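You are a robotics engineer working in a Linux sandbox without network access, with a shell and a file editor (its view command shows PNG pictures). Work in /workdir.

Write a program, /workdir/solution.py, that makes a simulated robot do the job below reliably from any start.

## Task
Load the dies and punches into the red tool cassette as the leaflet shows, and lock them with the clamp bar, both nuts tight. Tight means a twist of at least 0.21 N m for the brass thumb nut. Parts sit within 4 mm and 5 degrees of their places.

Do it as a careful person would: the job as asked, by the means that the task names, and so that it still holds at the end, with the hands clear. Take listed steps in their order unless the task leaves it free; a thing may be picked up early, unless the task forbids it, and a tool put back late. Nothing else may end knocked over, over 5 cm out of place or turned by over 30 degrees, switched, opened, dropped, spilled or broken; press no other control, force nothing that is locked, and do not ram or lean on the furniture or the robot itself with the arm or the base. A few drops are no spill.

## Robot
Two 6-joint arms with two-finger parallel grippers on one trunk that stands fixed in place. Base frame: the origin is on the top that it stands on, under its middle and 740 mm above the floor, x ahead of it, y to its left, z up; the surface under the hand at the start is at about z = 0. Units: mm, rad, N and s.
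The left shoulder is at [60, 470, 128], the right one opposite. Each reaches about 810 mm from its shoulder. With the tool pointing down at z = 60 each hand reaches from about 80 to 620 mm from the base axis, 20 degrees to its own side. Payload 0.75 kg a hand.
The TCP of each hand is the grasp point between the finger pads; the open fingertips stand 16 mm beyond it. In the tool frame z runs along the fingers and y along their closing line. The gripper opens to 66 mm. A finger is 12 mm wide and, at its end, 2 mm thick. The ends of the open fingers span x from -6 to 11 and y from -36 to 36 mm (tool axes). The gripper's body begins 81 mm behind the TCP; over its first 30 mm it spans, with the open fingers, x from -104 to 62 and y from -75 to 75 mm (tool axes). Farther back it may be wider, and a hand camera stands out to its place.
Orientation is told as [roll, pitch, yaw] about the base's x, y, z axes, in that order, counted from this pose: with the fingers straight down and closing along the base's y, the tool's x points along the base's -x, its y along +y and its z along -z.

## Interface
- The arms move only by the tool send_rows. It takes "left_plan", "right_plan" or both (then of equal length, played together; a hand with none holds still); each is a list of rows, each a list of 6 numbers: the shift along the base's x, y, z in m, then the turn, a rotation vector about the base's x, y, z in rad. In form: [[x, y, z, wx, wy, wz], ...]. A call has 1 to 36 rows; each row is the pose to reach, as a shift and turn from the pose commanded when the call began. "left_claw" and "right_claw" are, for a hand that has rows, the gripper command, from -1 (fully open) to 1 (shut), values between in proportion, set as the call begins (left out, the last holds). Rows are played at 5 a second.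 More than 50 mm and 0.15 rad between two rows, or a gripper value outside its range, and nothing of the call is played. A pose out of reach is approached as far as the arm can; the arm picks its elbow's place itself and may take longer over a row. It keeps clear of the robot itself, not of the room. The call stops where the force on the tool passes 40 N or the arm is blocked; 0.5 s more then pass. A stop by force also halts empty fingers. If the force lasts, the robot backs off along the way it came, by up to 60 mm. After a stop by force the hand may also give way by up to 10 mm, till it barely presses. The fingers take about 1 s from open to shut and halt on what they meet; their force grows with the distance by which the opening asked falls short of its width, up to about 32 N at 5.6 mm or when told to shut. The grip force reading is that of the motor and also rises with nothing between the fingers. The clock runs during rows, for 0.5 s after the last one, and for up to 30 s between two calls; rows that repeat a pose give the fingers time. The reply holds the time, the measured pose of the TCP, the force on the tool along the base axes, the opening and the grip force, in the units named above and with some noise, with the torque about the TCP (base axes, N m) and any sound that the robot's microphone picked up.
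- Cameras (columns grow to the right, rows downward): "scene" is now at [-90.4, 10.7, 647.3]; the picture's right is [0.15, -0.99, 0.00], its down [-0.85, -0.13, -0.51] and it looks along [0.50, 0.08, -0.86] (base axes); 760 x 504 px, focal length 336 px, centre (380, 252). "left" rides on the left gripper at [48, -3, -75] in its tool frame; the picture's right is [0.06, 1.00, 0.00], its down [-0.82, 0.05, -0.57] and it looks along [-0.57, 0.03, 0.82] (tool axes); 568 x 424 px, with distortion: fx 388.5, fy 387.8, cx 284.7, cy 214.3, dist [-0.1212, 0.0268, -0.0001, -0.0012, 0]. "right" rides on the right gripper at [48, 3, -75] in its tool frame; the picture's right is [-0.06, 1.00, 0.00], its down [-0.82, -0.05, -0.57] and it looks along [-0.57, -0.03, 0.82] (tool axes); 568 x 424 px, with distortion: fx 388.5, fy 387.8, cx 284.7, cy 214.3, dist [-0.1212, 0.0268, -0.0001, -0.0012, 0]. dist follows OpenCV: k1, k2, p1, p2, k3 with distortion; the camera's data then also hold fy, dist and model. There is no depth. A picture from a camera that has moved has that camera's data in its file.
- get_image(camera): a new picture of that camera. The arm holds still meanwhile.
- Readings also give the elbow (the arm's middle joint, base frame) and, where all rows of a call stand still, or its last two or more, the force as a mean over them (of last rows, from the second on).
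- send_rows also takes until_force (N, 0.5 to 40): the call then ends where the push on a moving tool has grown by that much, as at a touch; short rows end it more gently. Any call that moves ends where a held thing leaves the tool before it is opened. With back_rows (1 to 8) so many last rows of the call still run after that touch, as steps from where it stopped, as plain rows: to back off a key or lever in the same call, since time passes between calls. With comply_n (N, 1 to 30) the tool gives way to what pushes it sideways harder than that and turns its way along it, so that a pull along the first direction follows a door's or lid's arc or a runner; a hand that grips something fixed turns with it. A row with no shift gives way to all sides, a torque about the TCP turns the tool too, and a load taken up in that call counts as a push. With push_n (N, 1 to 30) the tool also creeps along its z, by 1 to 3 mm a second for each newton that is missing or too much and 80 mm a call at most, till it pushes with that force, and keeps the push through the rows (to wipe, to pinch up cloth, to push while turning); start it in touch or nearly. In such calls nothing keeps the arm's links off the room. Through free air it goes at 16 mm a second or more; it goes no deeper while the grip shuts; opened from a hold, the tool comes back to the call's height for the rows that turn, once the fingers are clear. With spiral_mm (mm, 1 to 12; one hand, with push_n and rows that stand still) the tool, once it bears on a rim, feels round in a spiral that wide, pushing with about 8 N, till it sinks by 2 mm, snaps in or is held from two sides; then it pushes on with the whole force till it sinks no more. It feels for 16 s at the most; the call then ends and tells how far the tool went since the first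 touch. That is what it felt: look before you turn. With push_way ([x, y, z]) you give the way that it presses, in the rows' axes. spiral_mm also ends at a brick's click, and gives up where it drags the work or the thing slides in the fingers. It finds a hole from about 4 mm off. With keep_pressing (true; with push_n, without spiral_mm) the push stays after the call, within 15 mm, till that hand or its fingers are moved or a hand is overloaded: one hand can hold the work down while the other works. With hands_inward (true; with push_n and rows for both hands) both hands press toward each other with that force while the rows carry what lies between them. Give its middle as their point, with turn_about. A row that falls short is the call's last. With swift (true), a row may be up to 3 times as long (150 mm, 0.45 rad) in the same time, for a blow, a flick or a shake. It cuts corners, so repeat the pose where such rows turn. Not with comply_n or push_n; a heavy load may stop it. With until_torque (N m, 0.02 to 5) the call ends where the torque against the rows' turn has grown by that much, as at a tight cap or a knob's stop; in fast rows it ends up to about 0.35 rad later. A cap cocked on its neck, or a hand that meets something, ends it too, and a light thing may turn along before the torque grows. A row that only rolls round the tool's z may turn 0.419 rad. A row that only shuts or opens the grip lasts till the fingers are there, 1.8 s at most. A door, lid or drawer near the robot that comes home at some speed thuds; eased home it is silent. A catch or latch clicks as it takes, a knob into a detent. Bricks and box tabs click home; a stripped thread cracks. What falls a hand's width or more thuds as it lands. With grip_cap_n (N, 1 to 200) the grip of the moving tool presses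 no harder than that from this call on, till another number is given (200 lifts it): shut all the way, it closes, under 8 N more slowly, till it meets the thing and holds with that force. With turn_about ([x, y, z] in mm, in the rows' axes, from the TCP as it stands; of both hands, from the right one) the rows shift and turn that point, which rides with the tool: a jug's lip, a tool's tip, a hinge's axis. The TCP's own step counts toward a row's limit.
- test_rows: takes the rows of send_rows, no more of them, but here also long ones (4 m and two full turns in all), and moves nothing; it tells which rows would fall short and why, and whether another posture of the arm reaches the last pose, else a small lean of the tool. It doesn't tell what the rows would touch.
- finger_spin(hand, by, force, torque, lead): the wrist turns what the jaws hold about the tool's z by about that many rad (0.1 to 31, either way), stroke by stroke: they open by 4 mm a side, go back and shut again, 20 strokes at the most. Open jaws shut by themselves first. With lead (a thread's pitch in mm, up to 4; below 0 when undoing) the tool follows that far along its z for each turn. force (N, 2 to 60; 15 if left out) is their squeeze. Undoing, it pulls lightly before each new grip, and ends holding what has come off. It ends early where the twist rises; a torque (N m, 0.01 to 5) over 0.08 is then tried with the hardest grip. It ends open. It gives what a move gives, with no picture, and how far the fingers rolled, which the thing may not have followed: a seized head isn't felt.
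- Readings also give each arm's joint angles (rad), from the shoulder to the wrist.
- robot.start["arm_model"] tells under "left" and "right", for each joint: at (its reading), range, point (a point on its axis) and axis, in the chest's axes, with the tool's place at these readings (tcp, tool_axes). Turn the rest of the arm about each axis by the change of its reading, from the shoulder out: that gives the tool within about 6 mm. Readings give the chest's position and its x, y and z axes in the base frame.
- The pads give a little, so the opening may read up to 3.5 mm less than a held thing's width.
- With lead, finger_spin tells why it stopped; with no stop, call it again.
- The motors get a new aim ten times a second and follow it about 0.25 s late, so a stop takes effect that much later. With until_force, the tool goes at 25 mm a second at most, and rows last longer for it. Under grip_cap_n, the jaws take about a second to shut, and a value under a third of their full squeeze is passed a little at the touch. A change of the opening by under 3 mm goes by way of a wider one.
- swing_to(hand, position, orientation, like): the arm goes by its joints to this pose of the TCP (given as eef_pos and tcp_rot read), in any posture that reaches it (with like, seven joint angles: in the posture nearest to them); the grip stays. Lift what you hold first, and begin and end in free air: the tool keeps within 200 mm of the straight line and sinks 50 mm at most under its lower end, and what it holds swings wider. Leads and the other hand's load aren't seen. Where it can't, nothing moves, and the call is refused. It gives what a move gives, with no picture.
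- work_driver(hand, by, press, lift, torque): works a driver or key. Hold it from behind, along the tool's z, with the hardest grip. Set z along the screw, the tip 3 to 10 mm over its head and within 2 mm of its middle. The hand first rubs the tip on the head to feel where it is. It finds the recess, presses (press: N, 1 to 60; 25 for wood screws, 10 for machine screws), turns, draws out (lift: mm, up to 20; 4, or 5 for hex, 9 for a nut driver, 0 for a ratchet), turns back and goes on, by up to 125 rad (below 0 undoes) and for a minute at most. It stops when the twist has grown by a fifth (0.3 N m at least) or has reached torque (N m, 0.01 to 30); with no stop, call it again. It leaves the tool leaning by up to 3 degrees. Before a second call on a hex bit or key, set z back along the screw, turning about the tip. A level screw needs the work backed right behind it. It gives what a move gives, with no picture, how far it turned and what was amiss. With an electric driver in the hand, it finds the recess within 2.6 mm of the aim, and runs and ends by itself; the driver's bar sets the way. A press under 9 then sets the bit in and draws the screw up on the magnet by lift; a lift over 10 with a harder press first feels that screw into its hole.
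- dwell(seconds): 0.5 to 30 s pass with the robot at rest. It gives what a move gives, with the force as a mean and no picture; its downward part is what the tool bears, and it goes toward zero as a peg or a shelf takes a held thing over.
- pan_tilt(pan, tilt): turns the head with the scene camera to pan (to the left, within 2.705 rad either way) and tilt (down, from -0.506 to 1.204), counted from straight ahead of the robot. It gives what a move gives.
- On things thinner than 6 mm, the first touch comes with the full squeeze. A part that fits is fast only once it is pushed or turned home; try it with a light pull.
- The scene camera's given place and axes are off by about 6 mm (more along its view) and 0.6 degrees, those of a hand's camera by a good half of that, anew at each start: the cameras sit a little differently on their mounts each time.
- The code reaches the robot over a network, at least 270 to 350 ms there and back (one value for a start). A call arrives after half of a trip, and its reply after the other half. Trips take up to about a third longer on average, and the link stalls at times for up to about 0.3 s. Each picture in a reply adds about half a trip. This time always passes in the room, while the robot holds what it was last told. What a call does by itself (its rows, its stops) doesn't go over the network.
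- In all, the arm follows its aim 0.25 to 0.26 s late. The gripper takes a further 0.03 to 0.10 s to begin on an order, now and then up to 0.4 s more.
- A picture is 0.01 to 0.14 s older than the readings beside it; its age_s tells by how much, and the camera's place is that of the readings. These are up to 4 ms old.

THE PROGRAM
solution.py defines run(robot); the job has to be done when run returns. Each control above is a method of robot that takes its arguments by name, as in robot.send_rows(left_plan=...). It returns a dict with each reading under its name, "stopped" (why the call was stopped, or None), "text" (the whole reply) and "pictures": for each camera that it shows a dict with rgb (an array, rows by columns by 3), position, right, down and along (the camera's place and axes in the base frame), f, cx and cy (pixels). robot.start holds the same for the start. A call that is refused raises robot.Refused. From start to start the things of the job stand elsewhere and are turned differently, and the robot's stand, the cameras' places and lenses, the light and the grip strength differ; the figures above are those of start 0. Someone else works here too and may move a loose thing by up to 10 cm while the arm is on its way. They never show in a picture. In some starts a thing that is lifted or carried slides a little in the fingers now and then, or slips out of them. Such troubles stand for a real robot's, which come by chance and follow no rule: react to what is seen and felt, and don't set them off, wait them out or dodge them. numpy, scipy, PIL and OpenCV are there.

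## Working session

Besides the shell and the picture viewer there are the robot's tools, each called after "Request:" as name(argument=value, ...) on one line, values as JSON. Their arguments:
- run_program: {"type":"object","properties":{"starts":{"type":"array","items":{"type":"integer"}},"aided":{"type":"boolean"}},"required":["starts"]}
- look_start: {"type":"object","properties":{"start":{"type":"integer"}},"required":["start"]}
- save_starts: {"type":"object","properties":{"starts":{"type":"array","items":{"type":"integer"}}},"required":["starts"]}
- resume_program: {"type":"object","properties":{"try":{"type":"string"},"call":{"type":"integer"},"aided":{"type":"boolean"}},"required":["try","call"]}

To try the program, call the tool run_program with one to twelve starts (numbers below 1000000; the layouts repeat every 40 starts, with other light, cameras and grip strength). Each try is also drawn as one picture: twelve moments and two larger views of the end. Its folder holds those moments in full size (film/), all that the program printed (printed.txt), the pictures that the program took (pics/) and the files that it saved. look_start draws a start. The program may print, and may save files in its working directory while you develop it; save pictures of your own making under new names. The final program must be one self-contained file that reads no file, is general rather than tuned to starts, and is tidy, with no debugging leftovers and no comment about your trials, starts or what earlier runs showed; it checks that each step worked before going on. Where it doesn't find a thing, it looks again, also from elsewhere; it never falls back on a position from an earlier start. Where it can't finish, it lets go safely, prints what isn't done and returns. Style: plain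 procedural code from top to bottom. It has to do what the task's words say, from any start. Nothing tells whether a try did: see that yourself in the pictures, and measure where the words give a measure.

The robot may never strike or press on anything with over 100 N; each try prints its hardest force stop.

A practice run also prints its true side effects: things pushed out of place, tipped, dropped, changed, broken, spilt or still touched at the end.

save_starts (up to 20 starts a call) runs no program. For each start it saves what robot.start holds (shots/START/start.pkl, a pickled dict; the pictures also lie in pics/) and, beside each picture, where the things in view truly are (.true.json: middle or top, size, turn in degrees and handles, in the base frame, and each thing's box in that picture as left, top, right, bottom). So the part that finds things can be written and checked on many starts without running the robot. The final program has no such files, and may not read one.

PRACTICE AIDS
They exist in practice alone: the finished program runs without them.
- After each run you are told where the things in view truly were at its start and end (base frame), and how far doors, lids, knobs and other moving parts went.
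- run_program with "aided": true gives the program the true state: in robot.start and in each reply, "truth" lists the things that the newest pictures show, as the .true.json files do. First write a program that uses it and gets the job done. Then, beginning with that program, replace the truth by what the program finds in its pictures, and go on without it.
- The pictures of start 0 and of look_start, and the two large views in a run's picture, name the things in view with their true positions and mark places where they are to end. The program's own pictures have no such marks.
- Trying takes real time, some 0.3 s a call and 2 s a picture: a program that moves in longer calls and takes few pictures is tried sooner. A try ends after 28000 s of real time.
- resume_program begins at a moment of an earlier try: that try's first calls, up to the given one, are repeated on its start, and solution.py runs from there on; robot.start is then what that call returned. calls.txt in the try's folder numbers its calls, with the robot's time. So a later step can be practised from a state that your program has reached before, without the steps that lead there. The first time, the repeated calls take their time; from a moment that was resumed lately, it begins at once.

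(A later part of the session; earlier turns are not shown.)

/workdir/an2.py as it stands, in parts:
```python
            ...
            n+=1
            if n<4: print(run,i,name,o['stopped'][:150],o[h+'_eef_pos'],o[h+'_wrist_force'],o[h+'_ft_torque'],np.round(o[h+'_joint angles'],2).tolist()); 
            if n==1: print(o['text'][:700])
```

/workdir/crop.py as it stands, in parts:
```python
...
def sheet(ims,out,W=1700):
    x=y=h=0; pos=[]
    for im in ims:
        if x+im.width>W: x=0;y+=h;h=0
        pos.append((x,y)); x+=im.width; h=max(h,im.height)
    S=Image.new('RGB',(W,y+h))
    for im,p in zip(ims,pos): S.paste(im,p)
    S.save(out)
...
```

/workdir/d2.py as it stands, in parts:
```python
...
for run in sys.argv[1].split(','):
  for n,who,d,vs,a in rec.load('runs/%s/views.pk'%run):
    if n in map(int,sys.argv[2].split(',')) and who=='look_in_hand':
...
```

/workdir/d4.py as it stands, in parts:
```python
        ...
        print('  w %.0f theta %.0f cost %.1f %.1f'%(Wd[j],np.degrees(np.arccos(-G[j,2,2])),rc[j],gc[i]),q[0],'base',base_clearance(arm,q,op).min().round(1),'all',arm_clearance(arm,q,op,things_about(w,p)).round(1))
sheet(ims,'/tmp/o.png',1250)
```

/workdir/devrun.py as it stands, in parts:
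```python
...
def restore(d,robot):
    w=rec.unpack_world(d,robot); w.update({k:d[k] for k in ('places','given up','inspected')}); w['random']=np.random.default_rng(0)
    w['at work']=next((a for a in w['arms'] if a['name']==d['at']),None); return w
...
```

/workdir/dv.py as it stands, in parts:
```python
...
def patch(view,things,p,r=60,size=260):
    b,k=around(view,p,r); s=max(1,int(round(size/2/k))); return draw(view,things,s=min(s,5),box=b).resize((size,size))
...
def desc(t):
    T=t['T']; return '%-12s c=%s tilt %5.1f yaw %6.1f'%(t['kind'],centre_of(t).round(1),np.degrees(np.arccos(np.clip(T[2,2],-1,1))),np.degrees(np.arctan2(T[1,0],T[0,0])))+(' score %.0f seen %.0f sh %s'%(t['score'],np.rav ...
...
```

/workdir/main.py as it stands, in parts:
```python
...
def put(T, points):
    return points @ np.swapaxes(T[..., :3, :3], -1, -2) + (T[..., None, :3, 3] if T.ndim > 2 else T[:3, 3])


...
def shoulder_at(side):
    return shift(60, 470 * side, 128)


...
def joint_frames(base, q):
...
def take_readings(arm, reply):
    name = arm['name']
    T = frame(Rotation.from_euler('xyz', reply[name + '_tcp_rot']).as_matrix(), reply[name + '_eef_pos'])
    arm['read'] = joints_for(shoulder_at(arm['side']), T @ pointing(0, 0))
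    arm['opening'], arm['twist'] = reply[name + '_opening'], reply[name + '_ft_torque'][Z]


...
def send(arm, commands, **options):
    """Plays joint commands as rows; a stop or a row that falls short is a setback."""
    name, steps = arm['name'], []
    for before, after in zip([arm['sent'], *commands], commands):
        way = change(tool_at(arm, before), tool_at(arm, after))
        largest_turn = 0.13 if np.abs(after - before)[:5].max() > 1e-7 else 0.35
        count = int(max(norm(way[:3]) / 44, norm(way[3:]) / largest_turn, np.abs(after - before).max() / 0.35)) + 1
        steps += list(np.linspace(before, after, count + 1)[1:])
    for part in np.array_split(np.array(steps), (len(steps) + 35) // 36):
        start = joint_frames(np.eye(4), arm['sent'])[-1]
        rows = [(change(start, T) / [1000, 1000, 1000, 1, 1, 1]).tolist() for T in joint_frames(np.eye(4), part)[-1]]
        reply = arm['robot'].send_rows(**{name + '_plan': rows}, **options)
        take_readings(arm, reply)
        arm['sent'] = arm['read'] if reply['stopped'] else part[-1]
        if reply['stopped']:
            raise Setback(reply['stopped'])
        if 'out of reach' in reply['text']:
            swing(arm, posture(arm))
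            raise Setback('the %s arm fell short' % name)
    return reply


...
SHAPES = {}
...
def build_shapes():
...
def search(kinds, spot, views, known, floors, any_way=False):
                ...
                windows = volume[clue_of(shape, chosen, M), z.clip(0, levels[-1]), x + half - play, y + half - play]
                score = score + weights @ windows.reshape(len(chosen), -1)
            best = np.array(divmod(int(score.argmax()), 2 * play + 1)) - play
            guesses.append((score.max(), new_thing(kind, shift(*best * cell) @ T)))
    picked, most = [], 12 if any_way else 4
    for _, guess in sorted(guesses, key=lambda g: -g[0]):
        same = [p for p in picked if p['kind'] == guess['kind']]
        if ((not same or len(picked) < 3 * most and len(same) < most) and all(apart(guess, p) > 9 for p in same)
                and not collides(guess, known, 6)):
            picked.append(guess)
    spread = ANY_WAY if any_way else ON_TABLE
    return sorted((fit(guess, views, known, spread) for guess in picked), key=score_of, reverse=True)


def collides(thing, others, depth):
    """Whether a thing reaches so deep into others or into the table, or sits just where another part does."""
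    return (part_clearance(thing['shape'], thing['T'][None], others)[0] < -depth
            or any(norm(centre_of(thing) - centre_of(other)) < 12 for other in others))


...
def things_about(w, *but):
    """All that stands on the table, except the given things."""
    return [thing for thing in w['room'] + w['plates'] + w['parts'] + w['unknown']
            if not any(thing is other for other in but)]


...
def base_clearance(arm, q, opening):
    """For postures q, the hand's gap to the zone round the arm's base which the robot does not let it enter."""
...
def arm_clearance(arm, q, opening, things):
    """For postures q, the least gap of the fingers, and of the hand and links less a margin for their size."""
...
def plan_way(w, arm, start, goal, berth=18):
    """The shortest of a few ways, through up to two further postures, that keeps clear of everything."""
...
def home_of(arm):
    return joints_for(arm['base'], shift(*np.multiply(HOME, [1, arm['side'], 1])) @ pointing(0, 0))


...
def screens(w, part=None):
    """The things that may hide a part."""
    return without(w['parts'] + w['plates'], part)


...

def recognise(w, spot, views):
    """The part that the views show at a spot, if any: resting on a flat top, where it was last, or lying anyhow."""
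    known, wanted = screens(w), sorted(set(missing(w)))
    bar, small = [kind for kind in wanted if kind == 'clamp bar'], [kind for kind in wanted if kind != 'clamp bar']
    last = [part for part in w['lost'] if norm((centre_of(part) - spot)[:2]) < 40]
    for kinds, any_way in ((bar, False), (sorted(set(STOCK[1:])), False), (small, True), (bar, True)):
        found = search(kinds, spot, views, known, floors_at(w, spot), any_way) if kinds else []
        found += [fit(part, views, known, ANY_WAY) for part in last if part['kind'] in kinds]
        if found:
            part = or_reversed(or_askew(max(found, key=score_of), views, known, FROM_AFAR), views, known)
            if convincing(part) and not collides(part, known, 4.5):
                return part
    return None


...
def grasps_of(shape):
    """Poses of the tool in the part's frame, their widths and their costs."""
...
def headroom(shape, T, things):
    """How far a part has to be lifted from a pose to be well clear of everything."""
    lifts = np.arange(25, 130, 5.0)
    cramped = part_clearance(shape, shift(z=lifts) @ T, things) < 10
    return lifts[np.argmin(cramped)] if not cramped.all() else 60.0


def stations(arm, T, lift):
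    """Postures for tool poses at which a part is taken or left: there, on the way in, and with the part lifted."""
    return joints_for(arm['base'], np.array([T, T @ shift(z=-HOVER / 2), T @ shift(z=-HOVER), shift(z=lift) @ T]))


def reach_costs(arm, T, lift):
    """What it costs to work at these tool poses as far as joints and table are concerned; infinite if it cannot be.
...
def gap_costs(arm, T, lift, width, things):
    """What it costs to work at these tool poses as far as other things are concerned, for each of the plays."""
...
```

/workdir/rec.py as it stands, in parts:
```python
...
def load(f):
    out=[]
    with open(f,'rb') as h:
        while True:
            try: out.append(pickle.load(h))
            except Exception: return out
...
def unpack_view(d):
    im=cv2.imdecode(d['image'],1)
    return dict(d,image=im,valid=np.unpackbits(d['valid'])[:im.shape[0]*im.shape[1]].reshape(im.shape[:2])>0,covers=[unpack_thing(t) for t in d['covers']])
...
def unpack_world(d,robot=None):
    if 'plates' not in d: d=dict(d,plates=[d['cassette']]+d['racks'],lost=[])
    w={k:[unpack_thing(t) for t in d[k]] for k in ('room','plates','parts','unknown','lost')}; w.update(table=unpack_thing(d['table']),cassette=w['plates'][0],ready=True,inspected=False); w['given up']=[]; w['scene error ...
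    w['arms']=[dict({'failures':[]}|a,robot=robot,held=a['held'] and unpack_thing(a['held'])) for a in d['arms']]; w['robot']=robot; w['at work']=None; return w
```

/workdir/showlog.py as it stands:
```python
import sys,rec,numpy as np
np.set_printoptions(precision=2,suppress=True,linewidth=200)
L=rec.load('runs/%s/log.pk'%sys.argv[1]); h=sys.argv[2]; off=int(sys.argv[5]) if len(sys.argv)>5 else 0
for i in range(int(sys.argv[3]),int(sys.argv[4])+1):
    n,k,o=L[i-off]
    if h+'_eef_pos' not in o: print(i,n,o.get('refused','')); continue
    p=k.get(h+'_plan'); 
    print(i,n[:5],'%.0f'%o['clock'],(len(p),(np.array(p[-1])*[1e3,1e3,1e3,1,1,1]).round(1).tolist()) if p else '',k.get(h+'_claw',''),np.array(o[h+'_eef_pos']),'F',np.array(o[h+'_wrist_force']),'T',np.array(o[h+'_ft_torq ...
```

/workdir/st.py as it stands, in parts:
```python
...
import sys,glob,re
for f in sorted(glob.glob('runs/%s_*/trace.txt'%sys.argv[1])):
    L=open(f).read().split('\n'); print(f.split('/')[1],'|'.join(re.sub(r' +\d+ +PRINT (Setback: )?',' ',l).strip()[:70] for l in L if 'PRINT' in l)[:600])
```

```bash
cd /workdir; cat > lifts.py <<'E'
from dv import *
import rec,glob,re,sys
build_shapes(); out=[]
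for d in sorted(sum((glob.glob('runs/%s_*'%r) for r in sys.argv[1:]),[])):
    L=rec.load(d+'/log.pk'); plans=[(int(l[:4]),l[16:28].strip()) for l in open(d+'/trace.txt') if ' PLAN ' in l]
    for i,(n,k,o) in enumerate(L[:-1]):
        for h,s in (('left',1),('right',-1)):
            if n=='send_rows' and k.get(h+'_claw')==1.0 and h+'_plan' in L[i+1][1] and L[i+1][1][h+'_plan'][-1][2]>.02:
                kind=[p for c,p in plans if c<i][-1]; arm=dict(name=h,side=s); take_readings(arm,o); F=joint_frames(shoulder_at(s),arm['read']); m=SHAPES[kind]['mass']
                r=lambda P:(P-F[1][:3,3])@F[0][:3,0]/1000
                own=.8*r(put(F[1],np.array([42.,0,210])))+.9*r(put(F[2],np.array([0.,0,150])))+.9*r(put(F[5],np.array([-10.,0,-125]))); load=m*r(put(F[5],np.array([0,0,20.])))
                o2=L[i+1][2]; out.append((own+load,own,load,d[5:],i,kind,L[i+1][1][h+'_plan'][-1][2]*1e3-(o2[h+'_eef_pos'][2]-o[h+'_eef_pos'][2]),o2[h+'_wrist_force'][2],arm['read'][2]))
for r in sorted(out,reverse=True)[:16]: print('%.2f %.2f %.2f %s %d %-12s lag %.0f Fz %.0f elbow %.2f'%r)
print(len(out)); print([('%.2f'%r[0],int(r[6])) for r in sorted(out,key=lambda r:-r[6])[:6]])
E
python lifts.py 025 028 031
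```

```text
1.38 1.03 0.34 031_start88 153 ear punch    lag 69 Fz -21 elbow 1.14
1.36 1.03 0.34 031_start88 157 ear punch    lag 139 Fz -2 elbow 1.13
1.35 1.02 0.33 031_start88 160 ear punch    lag 138 Fz 0 elbow 1.15
1.34 1.02 0.33 031_start88 163 ear punch    lag 137 Fz 0 elbow 1.16
1.34 1.02 0.32 031_start88 169 ear punch    lag 118 Fz -1 elbow 1.07
1.33 1.01 0.33 031_start88 166 ear punch    lag 118 Fz 1 elbow 1.17
1.33 1.01 0.32 031_start88 172 ear punch    lag 120 Fz 0 elbow 1.08
1.33 1.01 0.32 031_start88 175 ear punch    lag 124 Fz -4 elbow 1.09
1.32 1.00 0.31 031_start88 178 ear punch    lag 15 Fz -14 elbow 1.09
1.30 1.02 0.28 028_start92 174 orange punch lag 44 Fz -14 elbow 1.17
1.23 0.97 0.26 031_start114 154 orange punch lag 38 Fz -13 elbow 1.22
1.22 1.00 0.22 028_start85 352 yellow die   lag 40 Fz -14 elbow 1.24
1.18 0.93 0.24 031_start113 227 orange punch lag 33 Fz -13 elbow 1.30
1.17 0.97 0.21 031_start84 379 yellow die   lag 35 Fz -13 elbow 1.36
1.16 0.96 0.20 025_start45 477 clamp bar    lag 31 Fz -12 elbow 1.04
1.16 0.90 0.26 031_start100 110 ear punch    lag 34 Fz -14 elbow 1.34
267
[('1.36', 138), ('1.35', 138), ('1.34', 136), ('1.33', 123), ('1.33', 119), ('1.33', 118)]
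```

```bash
cd /workdir; awk '$1>=50 && $1<=144' runs/031_start88/trace.txt | cut -c1-150 | grep -v 'cpu [0-9]$' | head -30; echo ...; awk '$1>=275' runs/031_start88/trace.txt | grep -v ' at \[' | cut -c1-170 | head -44
```

```text
  68   221   spot [330. 300.] 3 None cpu 16
  81   282   spot [471. 618.] 3 None cpu 13
 122   428   askew nut          c=[252.8 367.3  33.2] tilt  74.7 yaw   95.3 score -19 seen 211 sh [0.3 0.  0. ]
 137   501   askew red die      c=[ 253.1 -225.8   25.3] tilt  89.8 yaw -175.3 score 70 seen 322 sh [0.22 0.92 0.  ]
 144   528 look_over: had 0 now 10 unknown [array([330., 300.]), array([471., 618.]), array([ 672., -357.])]
...
 277   793   feel True 1.2,0.6,1.2 1.1,0.8,0.9 -0.4,-0.1,-1.0 -0.6,0.7,0.2
 281   804   in hand True open 25.7 slid [ 0.11  0.21 -0.44  0.38  0.06  0.03] cpu 1
 292   822   feel True 0.2,-0.2,1.1 -0.2,-0.2,-0.6 -0.5,-0.7,-1.5 -0.2,0.3,0.4 -0.5,0.5,0.6 -0.6,0.4,0.4 -0.3,-0.4,-0.2
 293   823   lower from 95 True miss [-0.27  0.74  0.61] rot [ 0.18  0.03 -0.25]
 297   829   fit set_down blue punch   c=[325.3 113.8  50. ] tilt   0.1 yaw   90.2 score 25 seen 58 sh [0.64 1.   0.  ] moved [-0.31  0.42  0.09  0.    0.11  0.12]
 299   836 look_over: had 10 now 10 unknown [array([330., 300.]), array([471., 642.]), array([ 672., -357.])]
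 299   836 PLAN green die    c=[ 49.1 314.3  29.3] tilt   0.1 yaw   78.3 score left cost 2.7 theta 15 width 26.0 open 36.0 last True -> c=[261.6 181.5  39.1] tilt   0.0 y
 302   844   fit pick green die    c=[ 49.  315.   29.3] tilt   0.1 yaw   77.3 score -54 seen 150 sh [0.09 0.   0.  ] moved [-0.08  0.77 -0.05  0.03 -0.04 -0.97]
 302   844 PRINT Setback: the green die is not where it was
 302   844 RECOVER left None [ 45.18 294.74  96.4 ]
 311   863   spot [330. 300.] 3 nut          c=[337.8 306.4   8.5] tilt   0.1 yaw    2.5 score 95 seen 158 sh [0.74 0.   0.72] cpu 2
 315   876   spot [471. 630.] 3 None cpu 4
 320   899   spot [-45. 342.] 3 green die    c=[-43.9 345.3  16.7] tilt  98.0 yaw   77.8 score 424 seen 604 sh [0.72 0.99 0.99] cpu 2
 320   899 look_over: had 9 now 11 unknown [array([471., 630.]), array([ 672., -357.])]
 325   917 inspect
 327   923 look_over: had 11 now 11 unknown [array([471., 636.]), array([ 672., -357.])]
 327   923 PLAN green die    c=[-43.9 345.3  16.7] tilt  98.0 yaw   77.8 score None cpu 4
 327   923 PLAN green die    c=[-43.9 345.3  16.7] tilt  98.0 yaw   77.8 score None cpu 4
 327   923 PLAN green die    c=[-43.9 345.3  16.7] tilt  98.0 yaw   77.8 score None cpu 4
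 327   923 PLAN green die    c=[-43.9 345.3  16.7] tilt  98.0 yaw   77.8 score None cpu 4
 327   923 PRINT Setback: there is no way to bring the green die to its place
 327   923 RECOVER left None [249.17 435.42 281.09]
 334   954   spot [471. 630.] 3 None cpu 4
 339   976   spot [-45. 342.] 3 green die    c=[-43.9 345.3  16.8] tilt  98.0 yaw   77.8 score 427 seen 604 sh [0.73 0.99 0.98] cpu 2
 339   976 look_over: had 10 now 11 unknown [array([471., 630.]), array([ 672., -357.])]
 344   993 inspect
 346   999 look_over: had 11 now 11 unknown [array([471., 627.]), array([ 672., -357.])]
 346   999 PLAN green die    c=[-43.9 345.3  16.8] tilt  98.0 yaw   77.8 score None cpu 5
 346   999 PLAN green die    c=[-43.9 345.3  16.8] tilt  98.0 yaw   77.8 score None cpu 5
 346   999 PLAN green die    c=[-43.9 345.3  16.8] tilt  98.0 yaw   77.8 score None cpu 6
 346   999 PLAN green die    c=[-43.9 345.3  16.8] tilt  98.0 yaw   77.8 score None cpu 6
 346   999 PRINT Setback: there is no way to bring the green die to its place
 346   999 RECOVER left None [250.47 435.31 280.27]
 353  1035   askew ear punch    c=[506.2 657.1  11.3] tilt 102.6 yaw    2.6 score 105 seen 591 sh [0.21 0.92 0.  ]
 353  1035   spot [471. 624.] 3 None cpu 5
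 358  1057   spot [-45. 342.] 3 green die    c=[-43.9 345.2  17. ] tilt  97.9 yaw   77.8 score 428 seen 604 sh [0.73 0.99 0.98] cpu 2
 358  1057 look_over: had 10 now 11 unknown [array([471., 624.]), array([ 672., -357.])]
 363  1074 inspect
 365  1080 look_over: had 11 now 11 unknown [array([471., 624.]), array([ 672., -357.])]
 365  1080 PLAN green die    c=[-43.9 345.2  17. ] tilt  97.9 yaw   77.8 score None cpu 5
 365  1080 PLAN green die    c=[-43.9 345.2  17. ] tilt  97.9 yaw   77.8 score None cpu 4
 365  1080 PLAN green die    c=[-43.9 345.2  17. ] tilt  97.9 yaw   77.8 score None cpu 5
 365  1080 PLAN green die    c=[-43.9 345.2  17. ] tilt  97.9 yaw   77.8 score None cpu 5
 365  1080 PRINT Setback: there is no way to bring the green die to its place
```

```bash
cd /workdir; cat > d5.py <<'E'
"""python d5.py RUN call : re-run recognise"""
from dv import *
import rec,sys,devrun
build_shapes(); ims=[]
for n,who,d,vs,spot in rec.load('runs/%s/views.pk'%sys.argv[1]):
    if who=='recognise' and n in map(int,sys.argv[2].split(',')):
        w=rec.unpack_world(d); vs=[rec.unpack_view(v) for v in vs]; got=[]; keep=main.convincing
        def conv(p): got.append(p); print('  ',desc(p),'collides',collides(p,screens(w),4.5)); return keep(p)
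        main.convincing=conv; r=main.recognise(w,spot,vs); main.convincing=keep; print(n,spot,r and desc(r))
        b=r or max(got,key=score_of)
        ims+=[patch(v,[b],spot,70,300) for v in vs]
sheet(ims,'/tmp/o.png',1250)
E
python d5.py 031_start88 68; cat > d6.py <<'E'
from dv import *
import rec,devrun,sys
build_shapes()
n,tag,d=[s for s in rec.load('runs/%s/snaps.pk'%sys.argv[1]) if s[0]==int(sys.argv[2])][0]; w=devrun.restore(d,None)
p=[p for p in w['parts'] if p['kind']==sys.argv[3]][0]
for arm in w['arms']:
    G,Wd,C=grasps_of(p['shape']); T=p['T']@G; lift=np.full(len(G),headroom(p['shape'],p['T'],things_about(w,p)))
    rc=reach_costs(dict(arm,held=p),T,lift); k=np.flatnonzero(np.isfinite(rc))
    if not len(k): continue
    gc=gap_costs(arm,T[k],lift[k],Wd[k],things_about(w,p)).min(0); print(arm['name'],len(k),np.isfinite(gc).sum(),lift[0])
    best=arm_clearance(arm,stations(arm,T[k],lift[k])[0],Wd[k]+4.8,things_about(w,p))
    for i in np.lexsort((-best,gc+rc[k]))[:6]:
        j=k[i]; q=stations(arm,T[[j]],lift[[j]])[:,0]; op=Wd[j]+4.8
        print('  w %.0f theta %.0f cost %.1f %.1f'%(Wd[j],np.degrees(np.arccos(-G[j,2,2])),rc[j],gc[i]),q[0],'base',base_clearance(arm,q,op).min().round(1),'all',arm_clearance(arm,q,op,things_about(w,p)).round(1),'way',plan_way(w,dict(arm,opening=op),home_of(arm),q[2]) is not None)
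E
python d6.py 031_start88 327 'green die'
```

```text
   nut          c=[338.  306.5   8.7] tilt   0.1 yaw   -7.4 score 72 seen 162 sh [0.65 0.   0.55] collides False
   nut          c=[337.9 306.5   9. ] tilt   1.5 yaw   62.5 score 79 seen 160 sh [0.7  0.   0.53] collides False
68 [330. 300.  24.] None
left 189 0 25.0
  w 59 theta 90 cost 0.1 inf [-1.96  0.12  2.37 -0.23  1.29  0.01] base -3.5 all [ 0.5 13.6 30.7 -3.5] way True
  w 59 theta 90 cost 1.6 inf [-1.97  0.02  2.44 -0.23  1.19 -0.01] base -4.0 all [ 0.3 10.2 24.6 -4. ] way True
  w 59 theta 90 cost 1.5 inf [-1.98 -0.09  2.51 -0.23  1.09 -0.03] base -4.5 all [-0.2  6.7 18.1 -4.5] way True
  w 59 theta 90 cost 1.7 inf [-2.   -0.2   2.59 -0.23  1.   -0.05] base -7.1 all [-7.1  3.1 11.4 -4.8] way True
  w 59 theta 90 cost 0.5 inf [-2.03 -0.31  2.66 -0.22  0.9  -0.09] base -14.1 all [-14.1  -0.6   4.5  -5. ] way True
  w 59 theta 90 cost 0.8 inf [-2.07 -0.42  2.74 -0.19  0.79 -0.16] base -21.0 all [-21.   -7.5  -2.7  -9.7] way True
```

View /tmp/o.png

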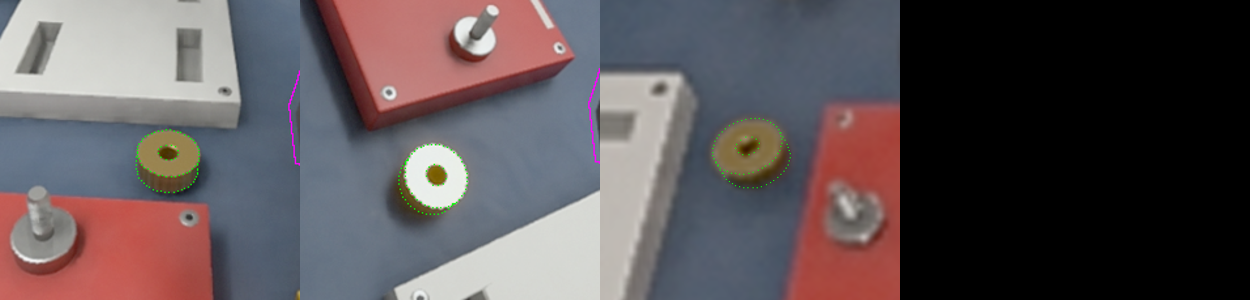

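```bash
cd /workdir; python - <<'E'
import pickle,glob,numpy as np
P=[(f.split('/')[1],pickle.load(open(f,'rb'))) for f in glob.glob('shots/*/start.pkl')]
for h in ('left','right'):
    A=np.array([p[h+'_eef_pos'] for _,p in P]); print(h,A.min(0),A.max(0),np.abs([p[h+'_tcp_rot'] for _,p in P]).max(0))
print([(n,p['right_eef_pos']) for n,p in P if n in('24','64')])
E
grep -A9 -E 'inspect$' runs/031_start110/trace.txt | grep -E 'orange|inspect' | cut -c1-150; grep -E 'set_down (orange|blue punch|ear)' runs/031_start110/trace.txt | cut -c1-150; awk '$1>=286 && $1<=312' runs/031_start110/trace.txt | grep -v ' at \[' | cut -c1-170 | head -14; echo; awk '$1>=126 && $1<=200' runs/031_start113/trace.txt | grep -v ' at \[' | cut -c1-170 | head -30; python showlog.py 031_start113 right 177 179 | cut -c1-200; python - <<'E'
import rec,re
L=rec.load('/workdir/runs/031_start113/log.pk'); print([l for l in L[179][2]['text'].split('\n') if 'reach' in l])
E
```

```text
left [272.8   9.8 230.1] [351.3 469.9 329.8] [0.016 0.011 0.004]
right [ 267.3 -470.2  205. ] [424.1 -36.6 335.7] [0.011 0.011 0.004]
[('24', [352.3, -36.6, 231.8])]
 305   776 inspect
 305   776     orange punch c=[31.9 13.4 50.9] tilt   0.3 yaw  -90.3 score 121 seen 249 sh [0.54 1.   0.97] at [31.75 13.56 10.68]
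 393   974 inspect
 393   974     orange punch c=[32.6 13.4 50.8] tilt   0.8 yaw  -89.7 score 149 seen 301 sh [0.53 1.   0.98] at [33.05 13.74 10.53]
 672  1533 inspect
 672  1533     orange punch c=[32.3 13.8 52.1] tilt   1.4 yaw  -90.4 score 113 seen 236 sh [0.57 1.   0.87] at [31.69 14.48 11.85]
 124   387   fit set_down ear punch    c=[269.3  33.8  49.8] tilt   0.1 yaw   89.6 score 129 seen 171 sh [0.8 1.  0. ] moved [ 0.35 -0.27 -0.18  0.06 
 147   433   fit set_down ear punch    c=[268.  -79.6  49.9] tilt   0.1 yaw  -90.5 score 135 seen 192 sh [0.78 1.   0.  ] moved [ 0.02  0.07 -0.04 -0.
 177   491   fit set_down orange punch c=[269.1  -9.   50.2] tilt   0.1 yaw  -90.6 score 83 seen 134 sh [0.75 1.   0.  ] moved [ 0.43  0.05  0.2   0.1
 207   550   fit set_down blue punch   c=[268.8 -38.9  50. ] tilt   0.1 yaw   89.5 score 58 seen 108 sh [0.69 1.   0.  ] moved [ 0.45  1.24  0.08  0.0
 288   732   feel True -0.6,0.4,-1.2 0.3,0.5,1.5 -0.5,0.4,0.1 -0.5,-0.7,0.1
 291   739   STOP stopped in row 8 (left hand): the held thing left the tool; the commanded pose is now the measured one follow travel [362.27 269.32 128.67]
 291   739 PRINT Setback: stopped in row 8 (left hand): the held thing left the tool; the commanded pose is now the measured one
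 291   739 RECOVER left blue die [362.27 269.32 128.67]
 301   761   spot [405. 291.] 3 blue die     c=[399.5 281.4  17. ] tilt  98.0 yaw  -27.0 score 392 seen 583 sh [0.71 0.97 0.84] cpu 2
 301   761 look_over: had 10 now 11 unknown [array([ 612., -510.])]
 305   776 inspect
 308   790 look_over: had 11 now 11 unknown [array([ 612., -510.])]
 308   790 PLAN blue die     c=[399.5 281.4  17. ] tilt  98.0 yaw  -27.0 score left cost 7.3 theta 45 width 49.5 open 59.5 last False -> c=[400.  280.   29.4] tilt   0.0 
 311   802   fit pick blue die     c=[399.6 282.   17.5] tilt  98.0 yaw  -27.0 score 179 seen 273 sh [0.75 0.97 0.92] moved [ 0.17  0.48  0.46  0.31  0.44 -0.03]

 127   398   feel True 0.6,1.8,-3.3 0.0,-0.2,0.2 -1.0,-0.9,0.9 1.0,0.5,0.6
 132   411 PRINT Setback: the ear punch has slipped out
 132   411 RECOVER left ear punch [327.32 129.18  78.95]
 142   438   spot [327.32 133.99] 3 ear punch    c=[327.1 112.8  42.3] tilt  79.1 yaw   88.9 score 247 seen 442 sh [0.6 1.  0. ] cpu 38
 142   438 look_over: had 10 now 11 unknown [array([ 675., -405.])]
 146   478 inspect
 148   485 look_over: had 11 now 11 unknown [array([ 675., -405.])]
 148   485 PLAN ear punch    c=[326.5 112.5  42.3] tilt  79.2 yaw   88.7 score left cost 4.6 theta 23 width 26.0 open 36.0 last True -> c=[326.5 139.2  50. ] tilt   0.0 y
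 151   494   fit pick ear punch    c=[326.8 113.   42.9] tilt  79.2 yaw   88.7 score 92 seen 149 sh [0.7 1.  0. ] moved [ 0.19  0.52  0.62  0.02  0.04 -0.17]
 155   502   feel True -0.8,-0.6,0.9 0.1,-1.4,1.3 -0.4,-0.8,-0.0 1.3,0.6,0.7
 160   513   in hand True open 25.9 slid [-0.67  0.15  0.51 -0.12 -0.33 -0.44] cpu 1
 163   519   feel True -1.5,-0.1,0.9 -0.1,-0.2,-0.4 0.4,-0.7,-0.2
 165   522   lower from 25 True miss [0.04 0.02 1.91] rot [-0.46 -0.32 -0.05]
 169   527   fit set_down ear punch    c=[326.1 138.8  49.9] tilt   0.5 yaw   90.1 score 103 seen 147 sh [0.77 1.   0.  ] moved [-0.1  -0.3  -0.03  0.14 -0.45 -0.15]
 171   532 look_over: had 11 now 11 unknown [array([ 675., -405.])]
 171   532 PLAN ear punch    c=[ 202.8 -365.    40.3] tilt   0.1 yaw  -87.6 sc right cost 4.0 theta 15 width 26.0 open 36.0 last True -> c=[327.   25.4  50. ] tilt   0.0 
 174   540   fit pick ear punch    c=[ 202.6 -365.6   40.4] tilt   0.2 yaw  -87.8 score 119 seen 171 sh [0.8  0.97 0.  ] moved [ 0.02 -0.49  0.1   0.12 -0.26 -0.14]
 179   548   STOP the right arm fell short follow glide [ 202.81 -366.41   48.18]
 179   548 PRINT Setback: the right arm fell short
 179   548 RECOVER right None [ 202.81 -366.41   48.18]
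 188   571   spot [ 207. -366.] 3 ear punch    c=[ 202.4 -365.4   40.4] tilt   0.2 yaw  -87.8 score 368 seen 584 sh [0.73 0.96 0.  ] cpu 2
 188   571 look_over: had 10 now 11 unknown [array([ 675., -405.])]
 193   586 inspect
 195   592 look_over: had 11 now 11 unknown [array([ 675., -405.])]
 195   592 PLAN ear punch    c=[ 202.4 -365.4   40.4] tilt   0.2 yaw  -87.8 sc right cost 4.2 theta 22 width 13.8 open 23.8 last True -> c=[327.   25.4  50. ] tilt   0.0 
 198   600   fit pick ear punch    c=[ 202.8 -365.    40.4] tilt   0.6 yaw  -87.7 score 116 seen 162 sh [0.78 0.97 0.  ] moved [ 0.55  0.48 -0.06  0.21 -0.31  0.1 ]
177 send_ 546 (4, [-0.1, 3.0, -12.6, -0.0, 0.0, -0.0])  [ 195.9 -370.9   54.4] F [ 1.7 -1.1  9. ] T [-0.16  0.37  0.15] q [ 0.33 -0.49  2.68  0.31  0.96  1.73] 36.0 
178 send_ 547 (4, [-0.1, 3.3, -12.4, 0.0, 0.0, 0.0])  [ 196.2 -369.2   47.5] F [ 2.8 -1.2  8.1] T [-0.15  0.36  0.22] q [ 0.34 -0.46  2.69  0.32  0.92  1.72] 36.0 
179 swing 548   [ 196.2 -369.4   47.1] F [ 0.1  2.2 -2.6] T [-0.1  -0.19  0.02] q [ 0.34 -0.46  2.69  0.33  0.92  1.71] 36.0 
[]
```

```bash
cd /workdir && cat build.sh && wc -l src/*.py && cat ed.py && cat src/s1.py
```

```text
#!/bin/bash
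cd /workdir; cat src/s[0-9].py > main.py
  281 src/s1.py
  201 src/s2.py
  315 src/s3.py
  152 src/s4.py
  235 src/s5.py
  163 src/s6.py
  176 src/s7.py
  235 src/s8.py
  179 src/s9.py
 1937 total
def sub(f,a,b,n=1):
    s=open(f).read(); assert s.count(a)>=1,(f,a); open(f,'w').write(s.replace(a,b) if n==0 else s.replace(a,b,n))
def between(f,a,b,new):
    s=open(f).read(); i=s.index(a); j=s.index(b,i) if b else len(s); open(f,'w').write(s[:i]+new+s[j:])
"""Loads the dies and punches into the red cassette as the leaflet shows and locks them with the clamp bar.

Poses are 4 x 4 matrices in the base frame (mm, rad).  The program fits edge models of the things to its
pictures, calibrates each arm and hand camera on the fixtures, plans every grasp against what it has seen,
and looks at the result of each step before it goes on.
"""
from contextlib import suppress
from itertools import product

import cv2
import numpy as np
from numpy.lib.stride_tricks import sliding_window_view
from scipy.spatial import ConvexHull
from scipy.spatial.transform import Rotation

X, Y, Z = 0, 1, 2


class Setback(Exception):
    """A step did not go as planned."""


# ---------------------------------------------------------------------------------------------- frames

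def shift(x=0.0, y=0.0, z=0.0):
    T = np.zeros(np.broadcast(x, y, z).shape + (4, 4)) + np.eye(4)
    T[..., X, 3], T[..., Y, 3], T[..., Z, 3] = x, y, z
    return T


def turn(axis, angle):
    i, j = (axis + 1) % 3, (axis + 2) % 3
    T = np.zeros(np.shape(angle) + (4, 4)) + np.eye(4)
    T[..., i, i] = T[..., j, j] = np.cos(angle)
    T[..., j, i] = np.sin(angle)
    T[..., i, j] = -T[..., j, i]
    return T


def frame(R, p):
    T = np.eye(4)
    T[:3, :3], T[:3, 3] = R, p
    return T


def twist(x):
    """The pose given by a shift and a rotation vector."""
    return frame(cv2.Rodrigues(np.array(x[3:], float))[0], x[:3])


def change(A, B):
    """Shift and rotation vector, along the outer axes, that lead from pose A to pose B."""
    return np.r_[B[:3, 3] - A[:3, 3], Rotation.from_matrix(B[:3, :3] @ A[:3, :3].T).as_rotvec()]


def changed(A, x):
    return frame(twist(x)[:3, :3] @ A[:3, :3], A[:3, 3] + x[:3])


def inv(T):
    return np.linalg.inv(T)


def put(T, points):
    return points @ np.swapaxes(T[..., :3, :3], -1, -2) + (T[..., None, :3, 3] if T.ndim > 2 else T[:3, 3])


def norm(v):
    return np.sqrt((np.asarray(v) ** 2).sum(-1))


def pointing(yaw, pitch):
    """Tool turn with the fingers down, or leaning by `pitch` toward the heading `yaw`."""
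    return turn(Z, yaw) @ turn(Y, np.pi - pitch)


# ------------------------------------------------------------------------------------------------ arms

LOWEST = np.array([-2.9, -1.6, 0.5, -2.9, 0.3, -2.98])
HIGHEST = np.array([2.9, 1.17, 2.8, 2.9, 2.12, 2.98])
UPPER_ARM, UPPER_ARM_BEND = np.hypot(59.55, 300), np.arctan2(59.55, 300)
JOINT_AXES = [Z, Y, Y, Z, Y, Z]
WIDE = 66.0
STICKING, LEARNING = 0.001, 0.3


def shoulder_at(side):
    return shift(60, 470 * side, 128)


def camera_mount(side):
    return turn(Z, -0.0602 * side) @ shift(48.3, 0, -74.4) @ turn(Y, -0.613) @ turn(Z, -np.pi / 2)


def new_arm(robot, name, side):
    """The state of one arm; `offsets`, `base` and `mount` are what the calibration corrects."""
    arm = dict(robot=robot, name=name, side=side, offsets=np.zeros(6), base=shoulder_at(side),
               mount=camera_mount(side), way=np.zeros(6), extra=np.zeros(6), held=None, failures=[])
    take_readings(arm, robot.start)
    arm['sent'] = arm['read']
    return arm


def joint_frames(base, q):
    a = np.moveaxis(q, -1, 0)
    waist = base @ turn(Z, a[0])
    shoulder = waist @ turn(Y, a[1])
    elbow = shoulder @ shift(59.55, 0, 300) @ turn(Y, a[2])
    roll = elbow @ shift(z=300) @ turn(Z, a[3])
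    wrist = roll @ turn(Y, a[4])
    return waist, shoulder, elbow, roll, wrist, wrist @ turn(Z, a[5]) @ shift(z=200)


def tool_at(arm, q):
    return joint_frames(arm['base'], q)[-1]


def joints_for(base, T):
    """Joint angles (elbow up) for tool poses; NaN where the arm is too short."""
    T = inv(base) @ T
    x, y, z = np.moveaxis(T[..., :3, 3] - 200 * T[..., :3, Z], -1, 0)
    with np.errstate(invalid='ignore'):
        bend = np.arccos((x * x + y * y + z * z - UPPER_ARM ** 2 - 300 ** 2) / (600 * UPPER_ARM))
    waist, elbow = np.arctan2(y, x), bend + UPPER_ARM_BEND
    shoulder = (np.arctan2(np.hypot(x, y), z) - UPPER_ARM_BEND
                - np.arctan2(300 * np.sin(bend), UPPER_ARM + 300 * np.cos(bend)))
    W = turn(Y, -shoulder - elbow) @ turn(Z, -waist) @ T
    return np.stack([waist, shoulder, elbow, np.arctan2(W[..., 1, 2], W[..., 0, 2]),
                     np.arccos(np.clip(W[..., 2, 2], -1, 1)), np.arctan2(W[..., 2, 1], -W[..., 2, 0])], -1)


def payload(arm):
    return arm['held']['shape']['mass'] if arm['held'] else 0


def joint_margin(arm, q):
    """The angle left to the nearest limit, to the hand folding back on the forearm, or to an elbow so straight
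    that its friction reads as a push on the tool."""
    read = q - arm['offsets']
    folding = np.maximum(1.8 - q[..., 4], 2.2 - np.abs(q[..., 5]))
    stretching = q[..., 2] - 0.8 - 0.35 * payload(arm)
    limits = np.minimum(read - LOWEST, HIGHEST - read).min(-1)
    return np.nan_to_num(np.minimum(limits, np.minimum(folding, stretching)), nan=-1)


def take_readings(arm, reply):
    name = arm['name']
    T = frame(Rotation.from_euler('xyz', reply[name + '_tcp_rot']).as_matrix(), reply[name + '_eef_pos'])
    arm['read'] = joints_for(shoulder_at(arm['side']), T @ pointing(0, 0))
    arm['opening'], arm['twist'] = reply[name + '_opening'], reply[name + '_ft_torque'][Z]


def posture(arm):
    return arm['read'] + arm['offsets']


def tool(arm):
    return tool_at(arm, posture(arm))


def lag(arm, q):
    """By how much each joint sags behind its command, and by how much friction holds it back."""
    frames = joint_frames(arm['base'], q)

    def moment(mass, place, joints):
        return mass / 1000 * np.array([np.cross(place - F[:3, 3], [0, 0, -1]) @ F[:3, axis] * (j < joints)
                                       for j, (F, axis) in enumerate(zip(frames, JOINT_AXES))])

    own = (moment(0.8, put(frames[1], np.array([42., 0, 210])), 2)
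           + moment(0.9, put(frames[2], np.array([0., 0, 150])), 3)
           + moment(0.9, put(frames[5], np.array([-10., 0, -125])), 5))
    load = moment(payload(arm), put(frames[5], np.array([0., 0, 20])), 5)
    sag = [0, 2.6, 6.3, 0, 0, 0] + own * [0, 24.7, 0, 127, 47, 0] + load * [0, 50, 31, 130, 58, 0]
    friction = [2.9, 8.6, 7.3, 2.1, 3.8, 2.6] + np.abs(own * 11.4 + load * 19) * [0, 1, 0, 0, 0, 0]
    return sag / 1000, friction / 1000


def send(arm, commands, **options):
    """Plays joint commands as rows; a stop or a row that falls short is a setback."""
    name, steps = arm['name'], []
    for before, after in zip([arm['sent'], *commands], commands):
        way = change(tool_at(arm, before), tool_at(arm, after))
        largest_turn = 0.13 if np.abs(after - before)[:5].max() > 1e-7 else 0.35
        count = int(max(norm(way[:3]) / 44, norm(way[3:]) / largest_turn, np.abs(after - before).max() / 0.35)) + 1
        steps += list(np.linspace(before, after, count + 1)[1:])
    for part in np.array_split(np.array(steps), (len(steps) + 35) // 36):
        start = joint_frames(np.eye(4), arm['sent'])[-1]
        rows = [(change(start, T) / [1000, 1000, 1000, 1, 1, 1]).tolist() for T in joint_frames(np.eye(4), part)[-1]]
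        reply = arm['robot'].send_rows(**{name + '_plan': rows}, **options)
        take_readings(arm, reply)
        arm['sent'] = arm['read'] if reply['stopped'] else part[-1]
        if reply['stopped']:
            raise Setback(reply['stopped'])
        if 'out of reach' in reply['text']:
            swing(arm, posture(arm))
            raise Setback('the %s arm fell short' % name)
    return reply


def follow(arm, path, learn=True):
    """Moves through joint angles.  The commands lead a moving joint by its friction and let the others stick.
    In free air (`learn`) the error left over corrects the next commands."""
    commands, rest = [], posture(arm)
    for q in path:
        moving = np.abs(q - rest) > STICKING
        arm['way'] = np.where(moving, np.sign(q - rest), arm['way'])
        rest = np.clip(rest, q - STICKING, q + STICKING)
        sag, friction = lag(arm, q)
        lead = arm['way'] * np.where(moving, friction, (friction - 0.005).clip(0))
        commands.append(q - arm['offsets'] - sag + lead + arm['extra'])
    reply = send(arm, np.array(commands + commands[-1:]))
    if learn:
        error = np.where(moving, path[-1], rest) - posture(arm)
        arm['extra'] = np.clip(arm['extra'] + LEARNING * error.clip(-0.02, 0.02), -0.04, 0.04)
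    return reply


def line(arm, start, goal, step):
    """Joint angles along the straight way between two tool poses, `step` mm apart at the most."""
    way = change(start, goal)
    count = int(max(norm(way[:3]) / step, norm(way[3:]) / 0.07)) + 1
    return joints_for(arm['base'], np.array([changed(start, way * (i + 1) / count) for i in range(count)]))


def passable(arm, path):
    """Whether a path has no jump in it, and comes no nearer to the joints' limits than it may or than it begins."""
    margins = joint_margin(arm, path)
    return margins.min() > min(margins[0], 0) - 0.06 and np.abs(np.diff(path, axis=0)).max() < 0.4


def glide(arm, goal, step=10, learn=True):
    path = line(arm, tool(arm), goal, step)
    if not passable(arm, np.r_[[posture(arm)], path]):
        raise Setback('the %s arm cannot follow a straight way' % arm['name'])
    follow(arm, path, learn)


def miss(arm, goal):
    """How far the fingertips, or the foot of the held part, lie from where they would be at the goal."""
    return (tool(arm) - goal)[:3] @ (arm['held']['grip'][:, 3] if arm['held'] else [0, 0, 16, 1])


def settle(arm, goal, within=0.7):
    for _ in range(3):
        if norm(miss(arm, goal) * [1, 1, 0.5]) > within:
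            glide(arm, goal)


def feel_along(arm, aims, way):
    """Goes from aim to aim in the direction `way`; False as soon as something holds the tool back."""
    for aim in aims:
        extra = arm['extra']
        for _ in range(2):
            glide(arm, aim, 4.5)
            if miss(arm, aim) @ way > -3:
                break
        else:
            arm['extra'] = extra
            return False
    return True


def grip(arm, opening, force=200):
    """Sets the opening; at 0 the fingers shut on what lies between them."""
    options = {arm['name'] + '_claw': float(np.clip(1 - opening / 33, -1, 1)), 'grip_cap_n': force}
    send(arm, arm['sent'][None], **options)


def swing(arm, q):
    """Goes to a posture with the robot's own planner, after which the commanded pose is known for sure."""
    read = q - arm['offsets'] - lag(arm, q)[0]
    T = joint_frames(shoulder_at(arm['side']), read)[-1]
    rot = Rotation.from_matrix((T @ inv(pointing(0, 0)))[:3, :3]).as_euler('xyz')
    like = np.insert(read * np.where(np.array(JOINT_AXES) == Z, -arm['side'], 1), 2, 0)
    reply = arm['robot'].swing_to(hand=arm['name'], position=T[:3, 3].tolist(), orientation=rot.tolist(),
                                  like=like.tolist())
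    take_readings(arm, reply)
    arm['sent'] = arm['read'] if reply['stopped'] else read
    arm['extra'] = np.zeros(6)
```

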